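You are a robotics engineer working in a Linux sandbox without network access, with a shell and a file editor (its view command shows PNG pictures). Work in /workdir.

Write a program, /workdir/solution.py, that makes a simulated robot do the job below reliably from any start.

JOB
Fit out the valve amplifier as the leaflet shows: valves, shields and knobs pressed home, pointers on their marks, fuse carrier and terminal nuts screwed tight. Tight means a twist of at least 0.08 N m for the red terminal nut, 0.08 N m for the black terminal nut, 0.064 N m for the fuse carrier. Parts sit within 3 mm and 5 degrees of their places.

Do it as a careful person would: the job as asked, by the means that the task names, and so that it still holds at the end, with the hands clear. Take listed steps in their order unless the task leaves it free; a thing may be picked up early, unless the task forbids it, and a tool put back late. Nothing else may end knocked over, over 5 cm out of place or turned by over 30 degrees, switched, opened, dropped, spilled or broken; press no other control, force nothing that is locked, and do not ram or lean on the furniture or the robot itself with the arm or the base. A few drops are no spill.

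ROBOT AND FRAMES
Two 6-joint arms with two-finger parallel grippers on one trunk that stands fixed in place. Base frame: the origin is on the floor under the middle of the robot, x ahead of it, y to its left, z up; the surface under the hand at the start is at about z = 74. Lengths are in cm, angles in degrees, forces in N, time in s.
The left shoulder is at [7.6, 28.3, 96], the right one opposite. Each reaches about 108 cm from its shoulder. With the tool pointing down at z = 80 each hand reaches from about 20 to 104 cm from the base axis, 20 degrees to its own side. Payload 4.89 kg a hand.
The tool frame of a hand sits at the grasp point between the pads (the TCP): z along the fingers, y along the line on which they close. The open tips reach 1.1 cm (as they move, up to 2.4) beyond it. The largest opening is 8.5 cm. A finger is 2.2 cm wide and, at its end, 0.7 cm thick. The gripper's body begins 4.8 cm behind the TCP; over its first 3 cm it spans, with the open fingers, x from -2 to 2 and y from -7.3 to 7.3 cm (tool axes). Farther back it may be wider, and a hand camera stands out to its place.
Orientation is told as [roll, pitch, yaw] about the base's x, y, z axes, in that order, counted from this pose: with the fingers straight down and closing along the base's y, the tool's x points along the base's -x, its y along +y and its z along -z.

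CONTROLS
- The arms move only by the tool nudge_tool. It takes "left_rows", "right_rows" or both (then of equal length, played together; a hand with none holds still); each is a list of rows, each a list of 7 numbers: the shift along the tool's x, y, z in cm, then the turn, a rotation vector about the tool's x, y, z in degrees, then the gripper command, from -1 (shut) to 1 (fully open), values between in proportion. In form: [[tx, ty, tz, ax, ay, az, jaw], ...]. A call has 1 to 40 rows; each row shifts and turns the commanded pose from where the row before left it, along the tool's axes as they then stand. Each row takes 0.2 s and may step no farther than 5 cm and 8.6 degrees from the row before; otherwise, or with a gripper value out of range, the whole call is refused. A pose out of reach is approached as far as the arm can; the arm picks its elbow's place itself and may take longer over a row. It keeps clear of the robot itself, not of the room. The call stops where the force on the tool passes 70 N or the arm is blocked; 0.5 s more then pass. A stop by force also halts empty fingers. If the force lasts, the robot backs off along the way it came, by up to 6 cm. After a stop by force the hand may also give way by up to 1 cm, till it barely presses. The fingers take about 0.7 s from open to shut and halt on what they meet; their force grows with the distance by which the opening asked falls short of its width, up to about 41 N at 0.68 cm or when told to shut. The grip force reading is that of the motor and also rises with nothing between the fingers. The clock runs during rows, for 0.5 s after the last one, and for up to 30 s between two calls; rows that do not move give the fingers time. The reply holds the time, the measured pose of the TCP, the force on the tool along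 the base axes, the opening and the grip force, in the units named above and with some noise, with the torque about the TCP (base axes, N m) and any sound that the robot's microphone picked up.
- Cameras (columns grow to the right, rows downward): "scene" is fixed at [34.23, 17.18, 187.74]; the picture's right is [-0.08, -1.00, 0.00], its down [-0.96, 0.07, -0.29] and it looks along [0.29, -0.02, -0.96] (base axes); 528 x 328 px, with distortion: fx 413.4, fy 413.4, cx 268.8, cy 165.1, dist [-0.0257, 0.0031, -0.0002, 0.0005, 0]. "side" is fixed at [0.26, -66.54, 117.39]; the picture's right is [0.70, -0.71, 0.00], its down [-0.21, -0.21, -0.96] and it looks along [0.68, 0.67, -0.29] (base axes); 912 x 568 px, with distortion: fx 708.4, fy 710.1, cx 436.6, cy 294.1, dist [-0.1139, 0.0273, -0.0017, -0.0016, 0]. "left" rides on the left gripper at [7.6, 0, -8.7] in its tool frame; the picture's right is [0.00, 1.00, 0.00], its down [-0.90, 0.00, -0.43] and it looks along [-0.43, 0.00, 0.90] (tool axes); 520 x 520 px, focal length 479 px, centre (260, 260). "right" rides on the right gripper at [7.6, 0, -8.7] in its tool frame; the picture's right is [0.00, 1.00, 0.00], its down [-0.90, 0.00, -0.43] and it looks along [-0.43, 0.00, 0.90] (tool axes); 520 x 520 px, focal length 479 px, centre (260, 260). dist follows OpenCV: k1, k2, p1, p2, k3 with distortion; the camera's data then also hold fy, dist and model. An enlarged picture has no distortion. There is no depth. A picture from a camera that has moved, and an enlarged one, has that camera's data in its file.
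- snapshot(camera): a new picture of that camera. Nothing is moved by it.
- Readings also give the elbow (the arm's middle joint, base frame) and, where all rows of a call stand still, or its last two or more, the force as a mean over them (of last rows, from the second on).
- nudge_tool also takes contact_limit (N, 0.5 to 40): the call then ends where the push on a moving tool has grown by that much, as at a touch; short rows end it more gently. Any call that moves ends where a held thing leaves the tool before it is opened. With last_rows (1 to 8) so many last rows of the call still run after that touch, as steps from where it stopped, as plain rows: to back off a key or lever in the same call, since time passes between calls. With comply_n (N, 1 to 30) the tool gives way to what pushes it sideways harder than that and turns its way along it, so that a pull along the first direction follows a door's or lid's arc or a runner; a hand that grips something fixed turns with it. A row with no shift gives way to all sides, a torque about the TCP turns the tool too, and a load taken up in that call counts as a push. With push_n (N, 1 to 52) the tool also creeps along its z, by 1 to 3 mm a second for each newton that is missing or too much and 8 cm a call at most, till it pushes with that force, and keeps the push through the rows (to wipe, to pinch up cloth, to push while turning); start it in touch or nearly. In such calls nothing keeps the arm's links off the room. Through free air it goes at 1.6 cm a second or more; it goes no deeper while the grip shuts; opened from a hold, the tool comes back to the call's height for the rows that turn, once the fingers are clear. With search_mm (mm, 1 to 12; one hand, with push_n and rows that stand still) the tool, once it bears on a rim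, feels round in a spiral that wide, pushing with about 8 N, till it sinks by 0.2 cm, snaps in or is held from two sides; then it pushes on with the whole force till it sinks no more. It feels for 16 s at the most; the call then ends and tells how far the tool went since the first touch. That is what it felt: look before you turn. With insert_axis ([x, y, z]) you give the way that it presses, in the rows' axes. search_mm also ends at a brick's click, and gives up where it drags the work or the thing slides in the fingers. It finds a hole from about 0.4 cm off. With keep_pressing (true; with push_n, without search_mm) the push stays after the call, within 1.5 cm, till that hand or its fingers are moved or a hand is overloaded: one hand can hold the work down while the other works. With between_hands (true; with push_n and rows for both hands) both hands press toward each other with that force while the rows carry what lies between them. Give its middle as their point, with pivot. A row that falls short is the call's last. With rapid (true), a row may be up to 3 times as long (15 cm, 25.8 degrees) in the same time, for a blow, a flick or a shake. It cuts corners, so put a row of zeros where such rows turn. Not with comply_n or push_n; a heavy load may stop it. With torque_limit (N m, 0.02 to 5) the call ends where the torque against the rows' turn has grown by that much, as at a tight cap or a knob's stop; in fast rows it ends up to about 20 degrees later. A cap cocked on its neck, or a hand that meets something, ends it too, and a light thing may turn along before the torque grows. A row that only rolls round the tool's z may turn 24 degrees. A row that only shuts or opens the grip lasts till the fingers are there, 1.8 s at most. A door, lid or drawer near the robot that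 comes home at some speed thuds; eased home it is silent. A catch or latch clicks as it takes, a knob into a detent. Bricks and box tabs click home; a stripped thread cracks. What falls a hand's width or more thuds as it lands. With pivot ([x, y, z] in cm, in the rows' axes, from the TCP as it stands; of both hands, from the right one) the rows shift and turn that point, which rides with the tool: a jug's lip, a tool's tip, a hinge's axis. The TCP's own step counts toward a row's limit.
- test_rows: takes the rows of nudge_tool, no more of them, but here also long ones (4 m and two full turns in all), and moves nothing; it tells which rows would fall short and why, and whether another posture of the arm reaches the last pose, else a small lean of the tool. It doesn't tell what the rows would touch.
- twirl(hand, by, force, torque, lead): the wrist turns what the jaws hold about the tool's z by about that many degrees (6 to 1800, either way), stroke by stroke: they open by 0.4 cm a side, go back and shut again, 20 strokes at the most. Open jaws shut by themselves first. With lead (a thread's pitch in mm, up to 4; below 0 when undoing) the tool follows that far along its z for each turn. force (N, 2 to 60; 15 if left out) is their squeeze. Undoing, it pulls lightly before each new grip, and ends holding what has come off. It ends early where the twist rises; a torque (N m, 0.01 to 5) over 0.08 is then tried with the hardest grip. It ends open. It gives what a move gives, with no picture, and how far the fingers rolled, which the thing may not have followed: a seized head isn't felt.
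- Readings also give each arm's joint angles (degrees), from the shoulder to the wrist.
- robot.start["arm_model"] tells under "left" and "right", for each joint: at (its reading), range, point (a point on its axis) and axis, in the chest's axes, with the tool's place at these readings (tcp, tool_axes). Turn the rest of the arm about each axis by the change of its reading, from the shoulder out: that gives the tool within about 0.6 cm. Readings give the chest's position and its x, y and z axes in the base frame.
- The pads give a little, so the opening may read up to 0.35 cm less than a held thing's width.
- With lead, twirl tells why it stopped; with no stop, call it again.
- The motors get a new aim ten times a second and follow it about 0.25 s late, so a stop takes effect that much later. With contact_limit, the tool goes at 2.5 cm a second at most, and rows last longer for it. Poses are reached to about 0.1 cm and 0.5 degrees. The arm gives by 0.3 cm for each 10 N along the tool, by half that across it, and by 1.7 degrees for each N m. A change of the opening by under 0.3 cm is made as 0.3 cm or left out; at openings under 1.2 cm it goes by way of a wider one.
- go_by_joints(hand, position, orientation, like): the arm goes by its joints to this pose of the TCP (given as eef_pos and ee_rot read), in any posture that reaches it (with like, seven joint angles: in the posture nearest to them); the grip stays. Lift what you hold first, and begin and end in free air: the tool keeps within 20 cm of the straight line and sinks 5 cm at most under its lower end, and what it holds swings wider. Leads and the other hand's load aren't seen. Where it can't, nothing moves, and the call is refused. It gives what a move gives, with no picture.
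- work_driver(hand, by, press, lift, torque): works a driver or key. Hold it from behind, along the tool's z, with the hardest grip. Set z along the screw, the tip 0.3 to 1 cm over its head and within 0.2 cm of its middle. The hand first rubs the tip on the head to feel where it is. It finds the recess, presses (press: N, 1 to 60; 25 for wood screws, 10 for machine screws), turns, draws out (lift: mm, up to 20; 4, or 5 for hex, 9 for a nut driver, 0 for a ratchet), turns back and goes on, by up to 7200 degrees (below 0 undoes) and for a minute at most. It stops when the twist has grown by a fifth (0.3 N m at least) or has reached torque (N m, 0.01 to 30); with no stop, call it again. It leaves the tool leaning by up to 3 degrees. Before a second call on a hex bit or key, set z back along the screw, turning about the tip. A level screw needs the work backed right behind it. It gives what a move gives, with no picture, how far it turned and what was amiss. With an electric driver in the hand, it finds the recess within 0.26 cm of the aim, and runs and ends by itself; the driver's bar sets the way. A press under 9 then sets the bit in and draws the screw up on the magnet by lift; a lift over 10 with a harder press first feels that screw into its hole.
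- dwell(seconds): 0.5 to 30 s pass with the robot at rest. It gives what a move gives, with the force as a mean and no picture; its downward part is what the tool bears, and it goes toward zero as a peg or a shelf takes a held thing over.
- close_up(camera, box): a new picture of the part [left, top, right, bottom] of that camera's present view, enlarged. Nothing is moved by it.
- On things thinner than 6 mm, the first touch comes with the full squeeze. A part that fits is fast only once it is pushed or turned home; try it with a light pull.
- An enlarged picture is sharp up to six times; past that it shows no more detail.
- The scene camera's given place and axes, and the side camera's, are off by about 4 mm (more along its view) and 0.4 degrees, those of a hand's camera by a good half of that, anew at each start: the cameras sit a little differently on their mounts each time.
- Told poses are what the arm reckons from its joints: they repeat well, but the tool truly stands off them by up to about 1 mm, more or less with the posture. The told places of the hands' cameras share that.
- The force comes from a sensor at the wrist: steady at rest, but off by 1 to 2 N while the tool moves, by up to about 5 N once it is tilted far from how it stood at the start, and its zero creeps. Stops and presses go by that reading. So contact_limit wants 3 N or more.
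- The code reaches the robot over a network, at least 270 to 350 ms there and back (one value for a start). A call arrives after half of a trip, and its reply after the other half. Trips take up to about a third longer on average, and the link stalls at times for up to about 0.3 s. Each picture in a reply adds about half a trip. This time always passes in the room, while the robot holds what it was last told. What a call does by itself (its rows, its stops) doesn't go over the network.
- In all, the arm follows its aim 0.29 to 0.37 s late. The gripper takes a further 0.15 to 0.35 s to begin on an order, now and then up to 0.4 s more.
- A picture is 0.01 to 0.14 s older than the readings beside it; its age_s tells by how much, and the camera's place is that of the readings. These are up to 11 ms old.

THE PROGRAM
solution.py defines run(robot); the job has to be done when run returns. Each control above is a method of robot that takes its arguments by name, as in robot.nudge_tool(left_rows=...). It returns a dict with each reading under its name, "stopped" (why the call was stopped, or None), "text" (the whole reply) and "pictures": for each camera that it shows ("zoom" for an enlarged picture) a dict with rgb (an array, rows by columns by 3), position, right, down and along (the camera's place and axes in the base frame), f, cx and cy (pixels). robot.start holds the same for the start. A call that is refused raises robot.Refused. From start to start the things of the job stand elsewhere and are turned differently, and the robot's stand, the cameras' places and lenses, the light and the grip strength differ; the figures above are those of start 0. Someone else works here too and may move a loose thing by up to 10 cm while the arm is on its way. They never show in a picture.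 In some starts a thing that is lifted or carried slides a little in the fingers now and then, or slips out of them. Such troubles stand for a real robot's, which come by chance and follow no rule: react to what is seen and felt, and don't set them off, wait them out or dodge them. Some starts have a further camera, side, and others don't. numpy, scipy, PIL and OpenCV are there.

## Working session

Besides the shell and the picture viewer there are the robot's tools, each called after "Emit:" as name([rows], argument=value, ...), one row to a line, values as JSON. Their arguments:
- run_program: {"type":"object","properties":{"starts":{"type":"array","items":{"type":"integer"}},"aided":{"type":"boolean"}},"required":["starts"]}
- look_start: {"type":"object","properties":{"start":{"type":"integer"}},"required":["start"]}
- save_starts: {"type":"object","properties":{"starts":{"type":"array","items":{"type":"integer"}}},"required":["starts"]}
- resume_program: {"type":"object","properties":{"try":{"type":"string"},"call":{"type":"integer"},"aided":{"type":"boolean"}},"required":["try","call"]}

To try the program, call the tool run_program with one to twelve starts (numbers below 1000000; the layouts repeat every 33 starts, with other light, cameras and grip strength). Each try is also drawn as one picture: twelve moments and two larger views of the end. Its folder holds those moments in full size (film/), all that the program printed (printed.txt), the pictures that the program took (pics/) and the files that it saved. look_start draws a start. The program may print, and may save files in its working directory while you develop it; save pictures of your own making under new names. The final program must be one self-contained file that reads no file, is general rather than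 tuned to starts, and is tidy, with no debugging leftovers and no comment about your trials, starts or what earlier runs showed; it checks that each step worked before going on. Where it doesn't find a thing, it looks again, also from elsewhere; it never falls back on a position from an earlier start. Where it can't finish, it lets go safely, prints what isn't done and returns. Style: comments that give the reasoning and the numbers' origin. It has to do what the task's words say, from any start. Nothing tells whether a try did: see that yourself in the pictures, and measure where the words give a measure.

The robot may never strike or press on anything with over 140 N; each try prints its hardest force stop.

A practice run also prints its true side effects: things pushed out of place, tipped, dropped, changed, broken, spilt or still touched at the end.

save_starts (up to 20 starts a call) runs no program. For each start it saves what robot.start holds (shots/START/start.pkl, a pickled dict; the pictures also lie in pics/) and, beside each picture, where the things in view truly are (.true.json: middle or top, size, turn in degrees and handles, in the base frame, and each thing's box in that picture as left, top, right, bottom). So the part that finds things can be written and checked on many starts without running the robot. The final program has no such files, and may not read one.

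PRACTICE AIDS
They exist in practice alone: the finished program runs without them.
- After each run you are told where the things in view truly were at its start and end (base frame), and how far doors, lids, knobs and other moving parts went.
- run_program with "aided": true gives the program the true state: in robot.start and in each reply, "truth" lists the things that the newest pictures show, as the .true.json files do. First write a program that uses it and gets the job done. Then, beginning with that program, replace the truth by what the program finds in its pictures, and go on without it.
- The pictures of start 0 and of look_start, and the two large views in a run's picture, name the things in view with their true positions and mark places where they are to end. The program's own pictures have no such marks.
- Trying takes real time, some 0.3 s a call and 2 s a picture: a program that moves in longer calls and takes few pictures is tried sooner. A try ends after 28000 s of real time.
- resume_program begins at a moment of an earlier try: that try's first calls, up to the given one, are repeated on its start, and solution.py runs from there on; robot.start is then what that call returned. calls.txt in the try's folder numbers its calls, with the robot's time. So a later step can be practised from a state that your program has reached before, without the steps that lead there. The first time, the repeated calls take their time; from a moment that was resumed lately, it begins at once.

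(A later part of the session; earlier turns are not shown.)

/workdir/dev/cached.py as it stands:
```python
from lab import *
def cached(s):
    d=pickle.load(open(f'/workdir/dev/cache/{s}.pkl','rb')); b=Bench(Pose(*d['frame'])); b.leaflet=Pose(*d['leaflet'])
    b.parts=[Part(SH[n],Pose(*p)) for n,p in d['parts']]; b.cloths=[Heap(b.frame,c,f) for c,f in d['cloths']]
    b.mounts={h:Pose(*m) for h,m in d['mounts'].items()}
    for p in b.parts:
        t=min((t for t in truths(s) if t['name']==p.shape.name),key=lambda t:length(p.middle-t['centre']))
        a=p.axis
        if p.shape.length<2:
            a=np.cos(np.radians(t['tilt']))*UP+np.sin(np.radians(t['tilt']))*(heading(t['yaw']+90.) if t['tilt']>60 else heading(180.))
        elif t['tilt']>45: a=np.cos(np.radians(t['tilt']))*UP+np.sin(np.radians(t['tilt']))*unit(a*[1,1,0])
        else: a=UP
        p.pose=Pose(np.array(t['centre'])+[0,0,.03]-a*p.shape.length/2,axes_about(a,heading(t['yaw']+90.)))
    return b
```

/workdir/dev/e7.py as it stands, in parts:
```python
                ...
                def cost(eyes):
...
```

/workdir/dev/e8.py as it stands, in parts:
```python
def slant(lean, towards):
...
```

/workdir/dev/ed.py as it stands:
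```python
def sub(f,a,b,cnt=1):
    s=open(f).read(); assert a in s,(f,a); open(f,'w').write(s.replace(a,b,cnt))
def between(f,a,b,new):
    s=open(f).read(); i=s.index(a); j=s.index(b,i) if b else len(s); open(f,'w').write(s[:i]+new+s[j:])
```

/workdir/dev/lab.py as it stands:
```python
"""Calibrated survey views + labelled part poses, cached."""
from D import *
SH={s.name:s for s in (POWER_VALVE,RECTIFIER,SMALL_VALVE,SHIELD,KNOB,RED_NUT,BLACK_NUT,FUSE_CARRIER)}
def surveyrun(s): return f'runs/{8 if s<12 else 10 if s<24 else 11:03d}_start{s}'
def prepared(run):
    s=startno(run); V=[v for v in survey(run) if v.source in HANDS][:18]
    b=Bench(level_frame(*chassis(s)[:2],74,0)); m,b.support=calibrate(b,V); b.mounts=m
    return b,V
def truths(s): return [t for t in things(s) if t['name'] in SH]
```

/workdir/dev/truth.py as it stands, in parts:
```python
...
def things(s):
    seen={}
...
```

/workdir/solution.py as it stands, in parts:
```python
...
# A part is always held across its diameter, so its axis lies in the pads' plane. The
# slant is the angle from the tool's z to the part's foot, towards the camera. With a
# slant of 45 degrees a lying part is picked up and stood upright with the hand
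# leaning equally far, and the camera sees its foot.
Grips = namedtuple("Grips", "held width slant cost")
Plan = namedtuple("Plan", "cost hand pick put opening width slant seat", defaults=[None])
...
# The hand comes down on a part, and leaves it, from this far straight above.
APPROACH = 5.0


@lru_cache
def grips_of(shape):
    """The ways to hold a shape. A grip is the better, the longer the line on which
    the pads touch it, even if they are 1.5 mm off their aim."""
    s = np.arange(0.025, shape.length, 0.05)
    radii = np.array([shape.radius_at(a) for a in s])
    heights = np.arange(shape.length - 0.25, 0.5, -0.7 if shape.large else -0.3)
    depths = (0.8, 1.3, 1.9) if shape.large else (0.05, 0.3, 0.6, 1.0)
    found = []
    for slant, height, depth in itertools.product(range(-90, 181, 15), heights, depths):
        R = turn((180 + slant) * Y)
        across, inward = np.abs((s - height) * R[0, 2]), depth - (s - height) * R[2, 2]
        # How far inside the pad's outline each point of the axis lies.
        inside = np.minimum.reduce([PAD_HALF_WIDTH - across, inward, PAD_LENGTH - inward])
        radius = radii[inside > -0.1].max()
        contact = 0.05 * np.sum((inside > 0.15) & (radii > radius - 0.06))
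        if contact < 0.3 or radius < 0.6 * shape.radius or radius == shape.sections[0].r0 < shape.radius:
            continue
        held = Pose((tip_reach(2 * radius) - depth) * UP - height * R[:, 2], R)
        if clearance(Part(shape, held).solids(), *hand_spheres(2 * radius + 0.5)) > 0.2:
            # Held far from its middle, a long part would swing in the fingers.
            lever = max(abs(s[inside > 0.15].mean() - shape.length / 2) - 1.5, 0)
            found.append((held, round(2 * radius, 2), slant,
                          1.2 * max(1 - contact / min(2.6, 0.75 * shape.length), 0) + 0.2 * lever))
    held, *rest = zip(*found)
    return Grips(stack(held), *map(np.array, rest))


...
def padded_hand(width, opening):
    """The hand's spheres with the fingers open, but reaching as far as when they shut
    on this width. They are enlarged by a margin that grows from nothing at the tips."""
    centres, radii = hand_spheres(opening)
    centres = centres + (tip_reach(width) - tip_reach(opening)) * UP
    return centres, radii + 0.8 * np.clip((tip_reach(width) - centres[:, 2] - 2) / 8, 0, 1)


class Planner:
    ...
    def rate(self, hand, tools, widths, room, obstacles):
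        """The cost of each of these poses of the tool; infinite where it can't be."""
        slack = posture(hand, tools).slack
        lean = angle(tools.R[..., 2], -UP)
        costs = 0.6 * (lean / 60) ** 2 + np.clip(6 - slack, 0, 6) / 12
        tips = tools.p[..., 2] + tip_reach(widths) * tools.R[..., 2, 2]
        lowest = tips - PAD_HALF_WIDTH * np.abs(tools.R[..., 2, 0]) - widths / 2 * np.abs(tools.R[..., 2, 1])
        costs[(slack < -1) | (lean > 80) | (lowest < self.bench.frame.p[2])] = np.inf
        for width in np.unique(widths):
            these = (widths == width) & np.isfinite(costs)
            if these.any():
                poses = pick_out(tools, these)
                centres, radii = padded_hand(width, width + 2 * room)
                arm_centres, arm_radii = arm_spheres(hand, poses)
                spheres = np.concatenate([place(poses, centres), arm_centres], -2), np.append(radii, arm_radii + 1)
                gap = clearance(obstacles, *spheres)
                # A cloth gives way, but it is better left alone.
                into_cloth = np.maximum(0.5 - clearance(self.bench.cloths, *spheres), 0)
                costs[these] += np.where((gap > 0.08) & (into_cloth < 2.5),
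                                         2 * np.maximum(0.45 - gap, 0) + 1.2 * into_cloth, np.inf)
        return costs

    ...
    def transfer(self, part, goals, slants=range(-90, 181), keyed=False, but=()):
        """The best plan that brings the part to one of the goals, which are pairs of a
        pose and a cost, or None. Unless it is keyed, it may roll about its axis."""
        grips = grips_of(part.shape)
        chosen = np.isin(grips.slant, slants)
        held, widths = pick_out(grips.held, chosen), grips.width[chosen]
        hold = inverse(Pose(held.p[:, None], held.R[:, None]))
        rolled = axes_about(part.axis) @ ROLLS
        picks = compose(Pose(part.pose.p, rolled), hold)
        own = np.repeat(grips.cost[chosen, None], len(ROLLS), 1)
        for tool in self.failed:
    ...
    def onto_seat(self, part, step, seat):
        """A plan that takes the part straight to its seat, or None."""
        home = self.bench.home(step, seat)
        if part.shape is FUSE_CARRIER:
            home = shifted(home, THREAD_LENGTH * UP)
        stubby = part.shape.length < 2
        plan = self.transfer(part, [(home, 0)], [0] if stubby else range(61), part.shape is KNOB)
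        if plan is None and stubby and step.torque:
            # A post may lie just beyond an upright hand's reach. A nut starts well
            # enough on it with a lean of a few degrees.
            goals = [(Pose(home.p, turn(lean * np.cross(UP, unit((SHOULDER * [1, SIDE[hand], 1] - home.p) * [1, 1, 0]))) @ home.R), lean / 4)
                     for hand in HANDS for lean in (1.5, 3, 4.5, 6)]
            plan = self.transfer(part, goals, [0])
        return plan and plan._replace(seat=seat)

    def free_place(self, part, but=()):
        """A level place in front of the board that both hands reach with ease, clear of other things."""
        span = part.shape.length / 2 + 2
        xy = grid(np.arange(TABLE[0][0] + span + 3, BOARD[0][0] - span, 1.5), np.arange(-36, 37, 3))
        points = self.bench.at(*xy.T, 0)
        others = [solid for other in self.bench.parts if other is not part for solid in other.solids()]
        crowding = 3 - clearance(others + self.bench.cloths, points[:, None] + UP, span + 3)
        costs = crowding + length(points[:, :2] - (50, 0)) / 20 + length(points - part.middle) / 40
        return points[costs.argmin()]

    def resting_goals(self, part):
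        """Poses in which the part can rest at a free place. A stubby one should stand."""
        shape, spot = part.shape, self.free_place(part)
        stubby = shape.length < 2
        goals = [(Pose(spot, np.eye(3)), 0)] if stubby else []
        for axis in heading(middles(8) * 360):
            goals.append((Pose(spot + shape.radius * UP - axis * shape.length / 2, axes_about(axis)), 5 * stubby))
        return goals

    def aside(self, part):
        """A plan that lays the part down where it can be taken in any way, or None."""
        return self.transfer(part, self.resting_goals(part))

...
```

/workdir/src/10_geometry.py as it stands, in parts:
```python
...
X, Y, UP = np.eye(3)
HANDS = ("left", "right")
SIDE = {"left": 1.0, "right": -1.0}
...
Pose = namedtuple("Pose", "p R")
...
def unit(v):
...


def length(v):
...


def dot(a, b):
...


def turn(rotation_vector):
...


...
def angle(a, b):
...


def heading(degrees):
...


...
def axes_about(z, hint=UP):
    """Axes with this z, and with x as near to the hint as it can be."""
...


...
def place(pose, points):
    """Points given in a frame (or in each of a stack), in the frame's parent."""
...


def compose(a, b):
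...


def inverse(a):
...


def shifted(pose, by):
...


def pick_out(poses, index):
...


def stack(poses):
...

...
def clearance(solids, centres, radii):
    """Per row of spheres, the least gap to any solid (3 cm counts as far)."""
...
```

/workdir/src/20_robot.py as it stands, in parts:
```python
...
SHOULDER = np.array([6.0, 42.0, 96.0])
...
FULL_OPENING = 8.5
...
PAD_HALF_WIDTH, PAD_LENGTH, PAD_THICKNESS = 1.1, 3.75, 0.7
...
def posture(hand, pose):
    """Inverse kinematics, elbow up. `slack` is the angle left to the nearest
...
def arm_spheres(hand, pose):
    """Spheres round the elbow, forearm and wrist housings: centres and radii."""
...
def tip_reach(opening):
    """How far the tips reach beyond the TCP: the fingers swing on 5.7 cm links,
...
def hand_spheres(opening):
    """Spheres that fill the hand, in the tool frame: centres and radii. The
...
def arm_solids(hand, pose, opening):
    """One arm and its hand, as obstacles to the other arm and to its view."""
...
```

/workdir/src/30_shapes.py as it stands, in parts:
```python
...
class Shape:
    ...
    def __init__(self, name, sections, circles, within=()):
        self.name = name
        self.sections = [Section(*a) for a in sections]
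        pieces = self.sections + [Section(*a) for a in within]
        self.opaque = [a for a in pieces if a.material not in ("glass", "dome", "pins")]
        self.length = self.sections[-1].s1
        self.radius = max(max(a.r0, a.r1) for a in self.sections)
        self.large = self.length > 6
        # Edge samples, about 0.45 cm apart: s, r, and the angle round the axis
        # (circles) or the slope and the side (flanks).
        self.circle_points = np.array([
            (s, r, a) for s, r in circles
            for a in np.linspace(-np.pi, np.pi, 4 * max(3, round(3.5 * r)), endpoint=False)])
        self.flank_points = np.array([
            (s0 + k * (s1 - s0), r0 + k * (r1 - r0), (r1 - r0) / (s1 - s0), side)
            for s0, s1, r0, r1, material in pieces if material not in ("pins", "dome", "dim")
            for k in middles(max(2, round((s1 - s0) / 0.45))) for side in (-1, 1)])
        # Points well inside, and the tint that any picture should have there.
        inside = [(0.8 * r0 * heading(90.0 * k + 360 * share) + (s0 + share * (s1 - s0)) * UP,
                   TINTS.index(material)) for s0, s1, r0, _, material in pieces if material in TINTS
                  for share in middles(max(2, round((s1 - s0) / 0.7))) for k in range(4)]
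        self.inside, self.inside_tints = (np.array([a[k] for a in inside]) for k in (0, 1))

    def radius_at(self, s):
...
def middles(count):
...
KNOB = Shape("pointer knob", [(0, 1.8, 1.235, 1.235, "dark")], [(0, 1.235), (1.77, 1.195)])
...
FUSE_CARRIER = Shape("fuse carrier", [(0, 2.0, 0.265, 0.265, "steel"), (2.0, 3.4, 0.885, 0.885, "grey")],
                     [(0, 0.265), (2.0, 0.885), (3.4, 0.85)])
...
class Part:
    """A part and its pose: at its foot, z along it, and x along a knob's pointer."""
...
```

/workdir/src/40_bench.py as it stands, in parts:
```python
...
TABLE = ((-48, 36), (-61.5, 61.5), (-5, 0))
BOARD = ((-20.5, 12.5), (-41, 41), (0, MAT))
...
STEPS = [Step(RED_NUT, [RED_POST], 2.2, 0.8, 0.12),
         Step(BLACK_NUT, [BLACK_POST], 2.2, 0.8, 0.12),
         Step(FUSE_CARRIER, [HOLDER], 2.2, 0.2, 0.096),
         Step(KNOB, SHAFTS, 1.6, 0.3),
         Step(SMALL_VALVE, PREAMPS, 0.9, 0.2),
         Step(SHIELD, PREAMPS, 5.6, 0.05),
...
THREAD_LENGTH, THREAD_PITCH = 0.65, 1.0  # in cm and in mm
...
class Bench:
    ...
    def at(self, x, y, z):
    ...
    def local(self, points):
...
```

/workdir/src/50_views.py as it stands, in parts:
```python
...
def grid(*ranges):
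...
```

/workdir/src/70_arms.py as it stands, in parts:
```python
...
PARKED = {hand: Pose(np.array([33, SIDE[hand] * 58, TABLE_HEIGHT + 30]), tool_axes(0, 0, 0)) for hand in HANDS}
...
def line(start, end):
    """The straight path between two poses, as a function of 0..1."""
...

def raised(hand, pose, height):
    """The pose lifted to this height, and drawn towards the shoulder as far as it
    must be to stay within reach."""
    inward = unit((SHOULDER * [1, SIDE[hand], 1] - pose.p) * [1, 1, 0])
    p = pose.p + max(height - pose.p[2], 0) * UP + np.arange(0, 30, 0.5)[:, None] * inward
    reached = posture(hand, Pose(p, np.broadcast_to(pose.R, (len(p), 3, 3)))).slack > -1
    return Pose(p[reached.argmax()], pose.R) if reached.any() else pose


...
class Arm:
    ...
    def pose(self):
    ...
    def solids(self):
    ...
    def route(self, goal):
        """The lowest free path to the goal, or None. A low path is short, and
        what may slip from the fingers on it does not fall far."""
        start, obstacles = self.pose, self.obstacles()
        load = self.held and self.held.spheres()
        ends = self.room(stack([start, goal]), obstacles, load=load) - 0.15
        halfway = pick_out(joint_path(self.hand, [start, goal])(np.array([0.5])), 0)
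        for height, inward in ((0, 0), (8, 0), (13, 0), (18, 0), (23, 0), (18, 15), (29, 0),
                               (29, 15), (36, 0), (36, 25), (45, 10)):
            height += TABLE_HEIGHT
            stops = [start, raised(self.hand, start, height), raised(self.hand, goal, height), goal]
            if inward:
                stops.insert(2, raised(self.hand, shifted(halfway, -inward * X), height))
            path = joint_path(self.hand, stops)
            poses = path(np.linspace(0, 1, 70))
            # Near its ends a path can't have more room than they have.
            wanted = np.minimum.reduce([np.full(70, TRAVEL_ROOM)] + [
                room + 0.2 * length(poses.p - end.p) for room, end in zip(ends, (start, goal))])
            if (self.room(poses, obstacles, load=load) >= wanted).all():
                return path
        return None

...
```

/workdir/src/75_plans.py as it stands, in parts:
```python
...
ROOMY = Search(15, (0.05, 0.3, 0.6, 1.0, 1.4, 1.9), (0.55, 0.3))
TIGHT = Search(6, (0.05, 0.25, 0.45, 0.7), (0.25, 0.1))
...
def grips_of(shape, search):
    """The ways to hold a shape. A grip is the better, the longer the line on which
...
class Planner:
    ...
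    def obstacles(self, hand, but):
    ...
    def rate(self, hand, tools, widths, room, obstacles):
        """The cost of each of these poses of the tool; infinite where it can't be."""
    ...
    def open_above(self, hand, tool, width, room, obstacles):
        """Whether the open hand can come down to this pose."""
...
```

View /workdir/view/a.png

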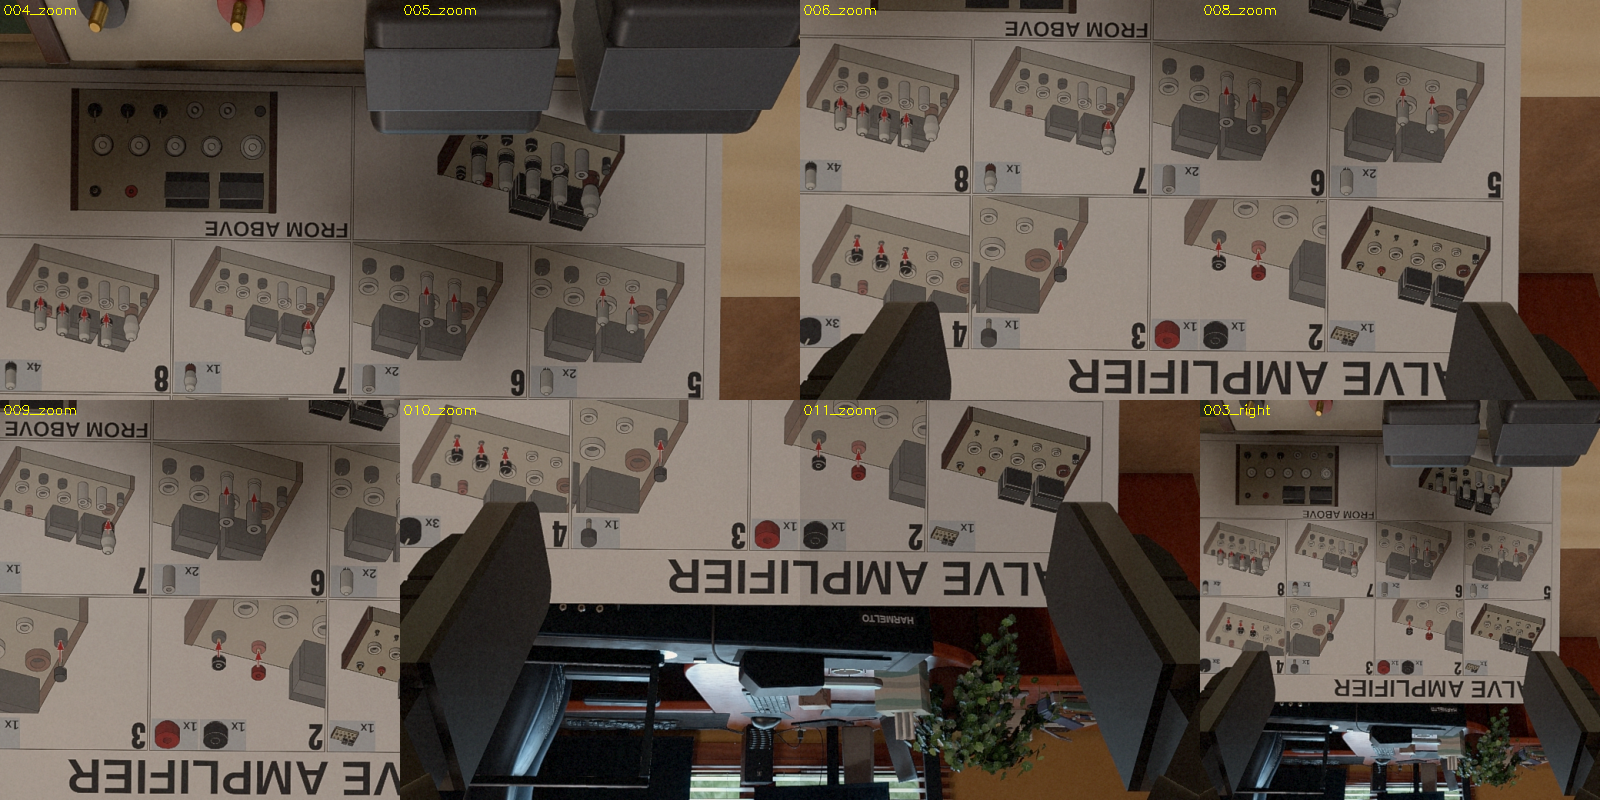

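```bash
cd /workdir; cat > dev/r5.py <<'E'
from cached import *
s=int(sys.argv[1]); xy=np.array(list(map(float,sys.argv[2].split(','))))
b=cached(s); P=Planner(b); part=min(b.parts,key=lambda p:length(b.local(p.middle)[:2]-xy))
print(part.shape.name,b.local(part.middle),part.axis,part.middle)
for search in (ROOMY,TIGHT):
  g=grips_of(part.shape,search); hold=inverse(Pose(g.held.p[:,None],g.held.R[:,None]))
  rolled=axes_about(part.axis)@turn(np.arange(0,360,search.roll_step)[:,None]*UP)
  picks=compose(Pose(part.pose.p,rolled),hold); W=np.broadcast_to(g.width[:,None],picks.p.shape[:2])
  for room in search.rooms:
    for h in HANDS:
        obs=P.obstacles(h,[part]); c=P.rate(h,picks,W,room,obs)+g.cost[:,None]
        idx=np.argsort(c.ravel())[:40]; idx=[k for k in idx if np.isfinite(c.ravel()[k])]
        ok=[P.open_above(h,pick_out(picks,np.unravel_index(k,c.shape)),W.ravel()[k],room,obs+part.solids()) for k in idx]
        print(search.roll_step,room,h,np.isfinite(c).sum(),sum(ok),[(round(c.ravel()[k],2),int(g.slant[k//c.shape[1]]),round(float(length((raised(h,pick_out(picks,np.unravel_index(k,c.shape)),picks.p.reshape(-1,3)[k,2]+5).p-picks.p.reshape(-1,3)[k])[:2])),1)) for k in idx[:4]])
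E
python dev/r5.py 6 19.7,20; python dev/r1.py 9; python dev/r5.py 9 -4,38
```

```text
power valve [19.73 20.02  1.64] [ 0.77  0.64 -0.03] [102.8   18.1   75.63]
15 0.55 left 0 0 []
15 0.55 right 0 0 []
15 0.3 left 15 0 [(np.float64(1.88), 90, 0.0), (np.float64(1.88), -90, 0.0), (np.float64(1.92), 90, 0.0), (np.float64(1.92), -90, 0.0)]
15 0.3 right 0 0 []
6 0.25 left 33 0 [(np.float64(1.82), 90, 0.0), (np.float64(1.82), -90, 0.0), (np.float64(1.86), 90, 0.0), (np.float64(1.86), -90, 0.0)]
6 0.25 right 0 0 []
6 0.1 left 63 0 [(np.float64(1.67), 90, 0.0), (np.float64(1.67), -90, 0.0), (np.float64(1.71), 90, 0.0), (np.float64(1.71), -90, 0.0)]
6 0.1 right 0 0 []
9 8 fus STUCK [-2.39 22.76  1.72] | pow r60 c3.3 w2.9/0.6 s7.6
small valve [-3.98 33.46  5.02] [0. 0. 1.] [69.   26.5  79.03]
15 0.55 left 5924 40 [(np.float64(0.0), 0, 0.0), (np.float64(0.0), 0, 0.0), (np.float64(0.0), 0, 0.0), (np.float64(0.0), 0, 0.0)]
15 0.55 right 2099 40 [(np.float64(0.04), 15, 0.0), (np.float64(0.04), 15, 0.0), (np.float64(0.04), 15, 0.0), (np.float64(0.04), 15, 0.0)]
15 0.3 left 6056 40 [(np.float64(0.0), 0, 0.0), (np.float64(0.0), 0, 0.0), (np.float64(0.0), 0, 0.0), (np.float64(0.0), 0, 0.0)]
15 0.3 right 2153 40 [(np.float64(0.04), 15, 0.0), (np.float64(0.04), 15, 0.0), (np.float64(0.04), 15, 0.0), (np.float64(0.04), 15, 0.0)]
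6 0.25 left 10081 40 [(np.float64(0.0), 0, 0.0), (np.float64(0.0), 0, 0.0), (np.float64(0.0), 0, 0.0), (np.float64(0.0), 0, 0.0)]
6 0.25 right 3603 40 [(np.float64(0.04), 15, 0.0), (np.float64(0.04), 15, 0.0), (np.float64(0.04), 15, 0.0), (np.float64(0.04), 15, 0.0)]
6 0.1 left 10267 40 [(np.float64(0.0), 0, 0.0), (np.float64(0.0), 0, 0.0), (np.float64(0.0), 0, 0.0), (np.float64(0.0), 0, 0.0)]
6 0.1 right 3673 40 [(np.float64(0.04), 15, 0.0), (np.float64(0.04), 15, 0.0), (np.float64(0.04), 15, 0.0), (np.float64(0.04), 15, 0.0)]
```

```bash
cd /workdir; cat dev/r2.py; python dev/r2.py 6,19.7,20 9,-2.4,22.8; python dev/r5.py 9 -2.4,22.8
```

```text
from cached import *
ims=[]
for a in sys.argv[1:]:
    s,x,y=a.split(','); s=int(s); b=cached(s); c=b.at(float(x),float(y),1.5)
    p=min(b.parts,key=lambda p:length(p.middle-c)); print(s,p.shape.name,b.local(p.middle),p.axis)
    V=[v for v in survey(surveyrun(s)) if v.source in HANDS][:18]
    for v in V: v.camera=compose(v.told,b.mounts[v.source]); v.expect(b.furniture())
    W=nearest_views(V,p.middle,3); W=sorted(W,key=lambda v:angle(v.camera.p-p.middle,UP))
    for v in (W[0],W[-1]):
        P,T,k=p.shape.edges(p.pose.p,p.axis,v.camera.p); im=cv2.resize(draw(v,[(P[k][::3],(0,255,255))],scale=3,crop=(p.middle,p.shape.length+9)),(300,300),interpolation=cv2.INTER_AREA); cv2.putText(im,a,(3,14),0,.5,(0,255,255)); ims.append(im)
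cv2.imwrite('view/a.png',mont(ims,6))
6 power valve [19.73 20.02  1.64] [ 0.77  0.64 -0.03]
9 fuse carrier [-2.39 22.76  1.72] [-0.66 -0.75  0.  ]
fuse carrier [-2.39 22.76  1.72] [-0.66 -0.75  0.  ] [70.6  15.8  75.73]
15 0.55 left 0 0 []
15 0.55 right 0 0 []
15 0.3 left 0 0 []
15 0.3 right 0 0 []
6 0.25 left 0 0 []
6 0.25 right 0 0 []
6 0.1 left 0 0 []
6 0.1 right 0 0 []
```

View /workdir/view/a.png

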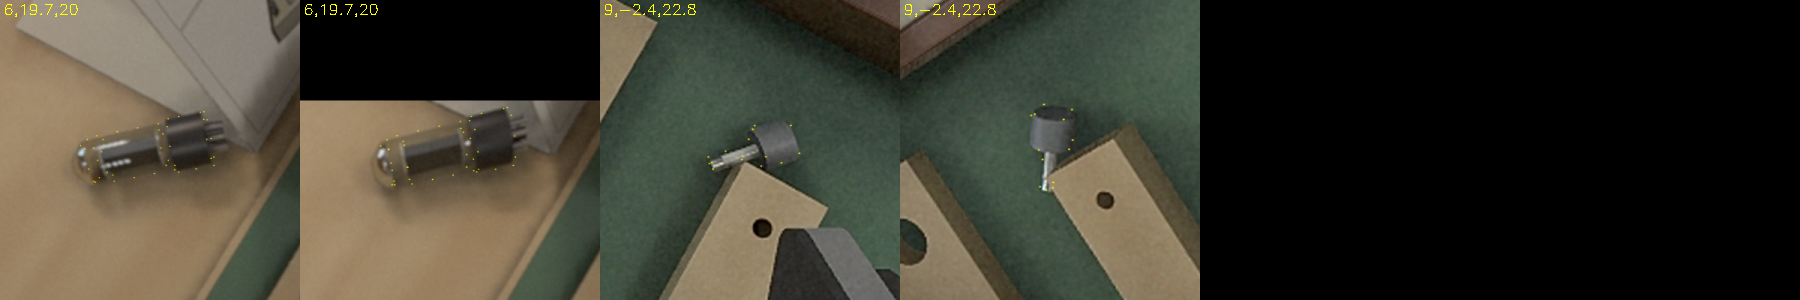

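```bash
cd /workdir; cat > src/75_plans.py <<'E'
# ----------------------------------------------------------------------------
# Choosing how to take a part from one place to another
# ----------------------------------------------------------------------------

# A part is always held across its diameter, so its axis lies in the pads' plane. The
# slant is the angle from the tool's z to the part's foot, towards the camera. With a
# slant of 45 degrees a lying part is picked up and stood upright with the hand
# leaning equally far, and the camera sees its foot.
Grips = namedtuple("Grips", "held width slant cost")
# `pick` and `put` are the tool's poses at the two ends, each with the pose from
# which the hand comes in. `goal` is where that leaves the part.
Stop = namedtuple("Stop", "tool above")
Plan = namedtuple("Plan", "cost hand pick put goal opening width slant")

# How finely grips are tried: the step of the roll about the part's axis, the depths of
# the part's axis behind the fingertips, and the room left between pad and part as the
# hand comes down. In a tight spot a pad may graze the part, which then rolls aside.
Search = namedtuple("Search", "roll_step depths rooms")
ROOMY = Search(15, (0.05, 0.3, 0.6, 1.0, 1.4, 1.9), (0.55, 0.3))
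TIGHT = Search(6, (0.05, 0.25, 0.45, 0.7), (0.25, 0.1))
# The hand comes down on a part, and leaves it, from this far off.
APPROACH = 5.0


@lru_cache
def grips_of(shape, search):
    """The ways to hold a shape. A grip is the better, the longer the line on which
    the pads touch it, even if they are 1.5 mm off their aim."""
    s = np.arange(0.025, shape.length, 0.05)
    radii = np.array([shape.radius_at(a) for a in s])
    # Pins, domes and a nut's collar are no places to hold; a fuse's stem is, at a pinch.
    holdable = radii > (0 if shape is FUSE_CARRIER and search is TIGHT else min(0.85 * shape.radius, 1.4))
    heights = np.arange(shape.length - 0.15, 0, -0.6 if shape.length > 5 else -0.3)
    found = []
    for slant, height, depth in itertools.product(range(-135, 181, 15), heights, search.depths):
        R = turn((180 + slant) * Y)
        across, inward = np.abs((s - height) * R[0, 2]), depth - (s - height) * R[2, 2]
        # How far inside the pad's outline each point of the axis lies.
        inside = np.minimum.reduce([PAD_HALF_WIDTH - across, inward, PAD_LENGTH - inward])
        radius = radii[inside > -0.1].max()
        touched = (inside > 0.15) & (radii > radius - 0.06) & holdable
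        held = Pose((tip_reach(2 * radius) - depth) * UP - height * R[:, 2], R)
        if touched.sum() > 5 and clearance(Part(shape, held).solids(), *hand_spheres(2 * radius + 0.5)) > 0.2:
            # A grip also suffers from being far off the middle, and from being at the pads' very edge.
            cost = (1.2 * max(1 - 0.05 * touched.sum() / min(2.6, 0.75 * shape.length), 0)
                    + 0.2 * max(abs(s[touched].mean() - shape.length / 2) - 1.5, 0)
                    + 1.5 * max(min(0.8, 0.6 * radius) - inside[touched].max(), 0))
            found.append((held, round(2 * radius, 2), slant, cost))
    held, *rest = zip(*found)
    return Grips(stack(held), *map(np.array, rest))


@lru_cache
def padded_hand(width, room):
    """The hand's spheres with the fingers open, but reaching as far as when they shut
    on this width. They are enlarged by a margin that grows from nothing at the tips."""
    centres, radii = hand_spheres(width + 2 * room)
    centres = centres + (tip_reach(width) - tip_reach(width + 2 * room)) * UP
    behind_tips = tip_reach(width) - centres[:, 2]
    return centres, radii + min(0.8, 2.7 * room) * np.clip((behind_tips - 2) / 8, 0, 1)


class Planner:
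    def __init__(self, bench):
        self.bench = bench
        self.failed = []  # picks that did not work, as poses of the tool

    def obstacles(self, hand, but):
        other = HANDS[1 - HANDS.index(hand)]
        return self.bench.obstacles(but) + arm_solids(other, PARKED[other], FULL_OPENING)

    def rate(self, hand, tools, widths, room, obstacles):
        """The cost of each of these poses of the tool; infinite where it can't be."""
        slack = posture(hand, tools).slack
        lean = angle(tools.R[..., 2], -UP)
        costs = 0.6 * (lean / 60) ** 2 + np.clip(6 - slack, 0, 6) / 12
        costs[(slack < -1) | (lean > 80)] = np.inf
        for width in np.unique(widths):
            centres, radii = padded_hand(width, room)
            # The fingertips rule out most poses, so they are tried first.
            these, tips = (widths == width) & np.isfinite(costs), centres[:, 2] > tip_reach(width) - 1
            gap = clearance(obstacles, place(pick_out(tools, these), centres[tips]), radii[tips])
            costs[these] += np.where(gap > room / 6, 0, np.inf)
            these &= np.isfinite(costs)
            poses = pick_out(tools, these)
            arm_centres, arm_radii = arm_spheres(hand, poses)
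            spheres = np.concatenate([place(poses, centres), arm_centres], -2), np.append(radii, arm_radii + 1)
            gap = clearance(obstacles, *spheres)
            # A cloth gives way, but it is better left alone.
            into_cloth = np.maximum(0.5 - clearance(self.bench.cloths, *spheres), 0)
            costs[these] += np.where((gap > room / 6) & (into_cloth < 2.5),
                                     2 * np.maximum(0.45 - gap, 0) + 1.2 * into_cloth, np.inf)
        return costs

    def stop(self, hand, tool, part, width, room, obstacles, upright_only=False):
        """The stop at this pose of the tool, or None. The open hand must be able to
        come in past the part, and the part to leave with the hand: straight up if
        that can be, else along the fingers."""
        centres, radii = padded_hand(width, room)
        load, load_radii = part.spheres()
        for way in (UP, -tool.R[:, 2])[:1 if upright_only else 2]:
            wish = shifted(tool, APPROACH * way)
            above = raised(hand, shifted(wish, (tool.p[2] - wish.p[2]) * UP), wish.p[2])
            poses = line(tool, above)(np.linspace(0, 1, 6))
            gaps = clearance(obstacles, load + (poses.p - tool.p)[:, None], load_radii)
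            if (length(above.p - wish.p) < 1.6 and gaps.min() > min(gaps[0], 0) - 0.15
                    and clearance(obstacles + part.solids(), place(poses, centres), radii).min() > 0):
                return Stop(tool, above)
        return None

    def transfer(self, part, goals, search=ROOMY, slants=range(-180, 181), keyed=False, but=()):
        """The best plan that brings the part to one of the goals, which are pairs of a
        pose and a cost, or None. Unless it is keyed, it may roll about its axis."""
        grips = grips_of(part.shape, search)
        chosen = np.isin(grips.slant, slants)
        held, widths = pick_out(grips.held, chosen), grips.width[chosen]
        hold = inverse(Pose(held.p[:, None], held.R[:, None]))
        rolled = axes_about(part.axis) @ turn(np.arange(0, 360, search.roll_step)[:, None] * UP)
        picks = compose(Pose(part.pose.p, rolled), hold)
        own = np.repeat(grips.cost[chosen, None], len(rolled), 1)
        for tool in self.failed:
            own += 2 * ((length(picks.p - tool.p) < 1.5) & (dot(picks.R[..., 2], tool.R[:, 2]) > 0.98)
                        & (np.abs(dot(picks.R[..., 1], tool.R[:, 1])) > 0.9))
        if keyed:
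            # The pointer stands out from a knob's side, so it should not lie under a pad.
            own += 1.5 * (np.abs(dot(picks.R[..., 1], part.pose.R[:, 0])) > 0.75)
        widths = np.broadcast_to(widths[:, None], own.shape)
        best, least = None, np.inf
        for room, hand in itertools.product(search.rooms, HANDS):
            obstacles = self.obstacles(hand, [part, *but])
            taking = own + ROOMY.rooms[0] - room + self.rate(hand, picks, widths, room, obstacles)
            rows = np.nonzero(taking.min(1) < least)[0]
            for goal, goal_cost in goals if len(rows) else ():
                puts = compose(Pose(goal.p, goal.R @ part.pose.R.T @ rolled), pick_out(hold, rows))
                putting = goal_cost + self.rate(hand, puts, widths[rows], room, obstacles)
                costs = taking[rows][:, :, None] + putting[:, None]
                if keyed:
                    costs[:, ~np.eye(len(rolled), dtype=bool)] = np.inf
                costs = costs.reshape(len(rows), -1)
                for k in np.argsort(costs.min(1))[:12]:
                    if costs[k].min() >= least:
                        break
                    i, j = divmod(costs[k].argmin(), len(rolled))
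                    width = widths[rows[k], 0]
                    pick = self.stop(hand, pick_out(picks, (rows[k], i)), part, width, room, obstacles)
                    put = pick and self.stop(hand, pick_out(puts, (k, j)), Part(part.shape, goal),
                                             width, room, obstacles, upright_only=True)
                    if put:
                        least = costs[k].min()
                        best = Plan(least, hand, pick, put, goal, width + 2 * room, width,
                                    grips.slant[chosen][rows[k]])
        return best

    def onto_seat(self, part, step, seat):
        """A plan that takes the part straight to its seat, or None."""
        home = self.bench.home(step, seat)
        if part.shape is FUSE_CARRIER:
            home = shifted(home, THREAD_LENGTH * UP)
        if not part.shape.stubby:
            return self.transfer(part, [(home, 0)], slants=range(61))
        plan = self.transfer(part, [(home, 0)], slants=[0], keyed=part.shape is KNOB)
        if plan is None and step.torque:
            # A post may lie just beyond an upright hand's reach. A nut starts well
            # enough on it with a lean of a few degrees.
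            leans = [lean * np.cross(UP, inward(hand, home.p)) for hand in HANDS for lean in (1.5, 3, 4.5, 6)]
            plan = self.transfer(part, [(Pose(home.p, turn(a) @ home.R), length(a) / 4) for a in leans], slants=[0])
        return plan

    def free_place(self, part):
        """A level place in front of the board that both hands reach with ease, clear of other things."""
        span = part.shape.length / 2 + 2
        xy = grid(np.arange(TABLE[0][0] + span + 3, BOARD[0][0] - span, 1.5), np.arange(-36, 37, 3))
        points = self.bench.at(*xy.T, 0)
        others = [solid for other in self.bench.parts if other is not part for solid in other.solids()]
        crowding = 3 - clearance(others + self.bench.cloths, points[:, None] + UP, span + 3)
        costs = crowding + length(points[:, :2] - EASY_PLACE) / 20 + length(points - part.middle) / 40
        return points[costs.argmin()]

    def resting_goals(self, part):
        """Poses in which the part can rest at a free place. A stubby one should stand."""
        shape, spot = part.shape, self.free_place(part)
        goals = [(Pose(spot, np.eye(3)), 0)] if shape.stubby else []
        for axis in heading(middles(8) * 360):
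            foot = spot + shape.radius * UP - axis * shape.length / 2
            goals.append((Pose(foot, axes_about(axis)), 5 * shape.stubby))
        return goals

    def aside(self, part, but=()):
        """A plan that lays the part down where it can be taken in any way, or None."""
        goals = self.resting_goals(part)
        return self.transfer(part, goals, ROOMY, but=but) or self.transfer(part, goals, TIGHT, but=but)

    def in_the_way(self, part):
        """A loose neighbour that keeps the hand from this part and can be taken away."""
        def nearness(other):
            return clearance(other.solids(), *part.spheres()) + length(other.middle - part.middle) / 10

        for other in sorted((a for a in self.bench.loose() if a is not part), key=nearness)[:3]:
            if self.aside(part, but=[other]) and self.aside(other):
                return other
        return None
E
python - <<'E'
import sys; sys.path.insert(0,'dev')
from ed import *
sub('src/30_shapes.py',"        self.large = self.length > 6\n","        self.large, self.stubby = self.length > 6, self.length < 2\n")
sub('src/70_arms.py','''def raised(hand, pose, height):
    """The pose lifted to this height, and drawn towards the shoulder as far as it
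    must be to stay within reach."""
    inward = unit((SHOULDER * [1, SIDE[hand], 1] - pose.p) * [1, 1, 0])
    p = pose.p + max(height - pose.p[2], 0) * UP + np.arange(0, 30, 0.5)[:, None] * inward
''','''def inward(hand, point):
    """The level direction from a point to the arm's shoulder."""
    return unit((SHOULDER * [1, SIDE[hand], 1] - point) * [1, 1, 0])


def raised(hand, pose, height):
    """The pose lifted to this height, and drawn towards the shoulder as far as it
    must be to stay within reach."""
    p = pose.p + max(height - pose.p[2], 0) * UP + np.arange(0, 30, 0.5)[:, None] * inward(hand, pose.p)
''')
sub('src/70_arms.py','for height, inward in (','for height, back in (')
sub('src/70_arms.py','''            if inward:
                stops.insert(2, raised(self.hand, shifted(halfway, -inward * X), height))''','''            if back:
                stops.insert(2, raised(self.hand, shifted(halfway, -back * X), height))''')
sub('src/75_plans.py','APPROACH = 5.0\n','APPROACH = 5.0\n# Straight ahead and about halfway out, both arms can lean the hand any way.\nEASY_PLACE = (50, 0)\n')
E
cat > dev/r1.py <<'E'
from cached import *
def desc(p,part):
    held=compose(inverse(p.pick.tool),part.pose); tipz=tip_reach(p.width)
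    return f"{p.hand[0]}{p.slant} c{p.cost:.1f} w{p.width:.1f}/{p.opening-p.width:.1f} s{-dot(held.p-(tipz-1)*UP,held.R[:,2]):.1f}"+(' ALONG' if angle(p.pick.above.p-p.pick.tool.p,UP)>20 else '')+(' LEAN%.0f'%angle(p.goal.R[:,2],UP) if 1<angle(p.goal.R[:,2],UP)<20 else '')
for s in map(int,sys.argv[1:]):
    b=cached(s); P=Planner(b); out=[]; t0=time.time()
    for step in STEPS:
        for seat in step.seats:
            loose=[p for p in b.loose() if p.shape is step.shape]
            if not loose: out.append('MISSING'); continue
            part=min(loose,key=lambda p:b.local(p.middle)[1]*np.sign(step.seats[-1].y-step.seats[0].y))
            txt=step.shape.name[:3]
            for k in range(4):
                plan=P.onto_seat(part,step,seat)
                if plan: txt+=' '+desc(plan,part); part.pose=b.home(step,seat); part.seat=seat; break
                who=part; plan=P.aside(part)
                if not plan:
                    who=P.in_the_way(part)
                    if not who: txt+=' STUCK %s'%b.local(part.middle); b.parts.remove(part); break
                    plan=P.aside(who); txt+=' CLEAR '+who.shape.name
                txt+=' ASIDE '+desc(plan,who); who.pose=plan.goal
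            if any(a in txt for a in('STUCK','CLEAR','/0.2','/0.5','ALONG','LEAN')) or max(float(a[1:]) for a in txt.split() if a[0]=='c')>2.9 or os.environ.get('ALL'): out.append(txt.replace('/1.1',''))
    print(s,round(time.time()-t0),' | '.join(out))
E
(python dev/r1.py $(seq 0 2 32) > /tmp/a.txt & python dev/r1.py $(seq 1 2 31) > /tmp/b.txt; wait); sort -n /tmp/a.txt /tmp/b.txt
```

```text
0 10 
1 15 red ASIDE l90 c5.4 w2.0 s0.5 ASIDE r-75 c2.2 w2.0 s1.5 l0 c1.4 w2.0 s1.4 LEAN4 | bla r0 c0.6 w2.0 s1.4 LEAN1 | fus CLEAR power valve ASIDE l-90 c1.9 w3.3 s0.6 ASIDE l90 c1.5 w0.5/0.5 s0.6 l60 c1.9 w1.8 s2.5
2 6 
3 7 fus ASIDE l-90 c2.1 w0.5/0.2 s0.5 l60 c1.9 w1.8 s2.5
4 6 pow r60 c3.7 w2.9 s5.0
5 8 fus ASIDE l-90 c0.8 w0.5/0.5 s0.6 l60 c1.9 w1.8 s2.5 | pow ASIDE l-90 c2.2 w2.9/0.6 s4.8 ALONG l30 c0.9 w2.9 s5.7
6 6 pow ASIDE l90 c2.1 w2.9/0.6 s4.8 ALONG r45 c1.0 w2.9 s6.2
7 7 rec l60 c3.6 w3.3 s3.2
8 6 
9 10 fus STUCK [-2.39 22.76  1.72] | pow r60 c3.3 w2.9/0.6 s7.6
10 10 fus ASIDE l-90 c0.9 w0.5/0.5 s0.3 l60 c1.9 w1.8 s2.5
11 6 pow r60 c3.2 w3.3/0.6 s1.5 | pow r60 c3.7 w3.3 s2.2
12 5 
13 6 val l60 c3.1 w2.8/0.6 s2.3 | val r60 c3.2 w2.8/0.6 s1.7
14 5 
15 5 
16 4 pow l60 c4.1 w2.9/0.6 s7.5
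17 7 
18 6 fus l60 c4.6 w1.8 s2.7 | val r60 c3.2 w2.8/0.6 s2.3
19 6 rec l30 c4.5 w3.1 s9.8
20 6 pow r60 c3.1 w2.9 s7.6
21 4 pow r60 c3.4 w3.3 s1.5
22 4 
23 8 red l0 c1.4 w2.0 s1.4 LEAN4 | bla r0 c0.6 w2.0 s1.4 LEAN1
24 5 
25 5 
26 7 pow l60 c3.3 w2.9 s7.9
27 6 pow l60 c3.0 w2.9 s6.8
28 6 pow l60 c3.2 w2.9 s8.6
29 4 pow l60 c3.1 w2.9/0.6 s5.8
30 9 rec l60 c3.0 w3.1/0.6 s10.1
31 4 pow l60 c4.8 w2.9 s6.9
32 7 val r60 c3.7 w2.8 s1.6
```

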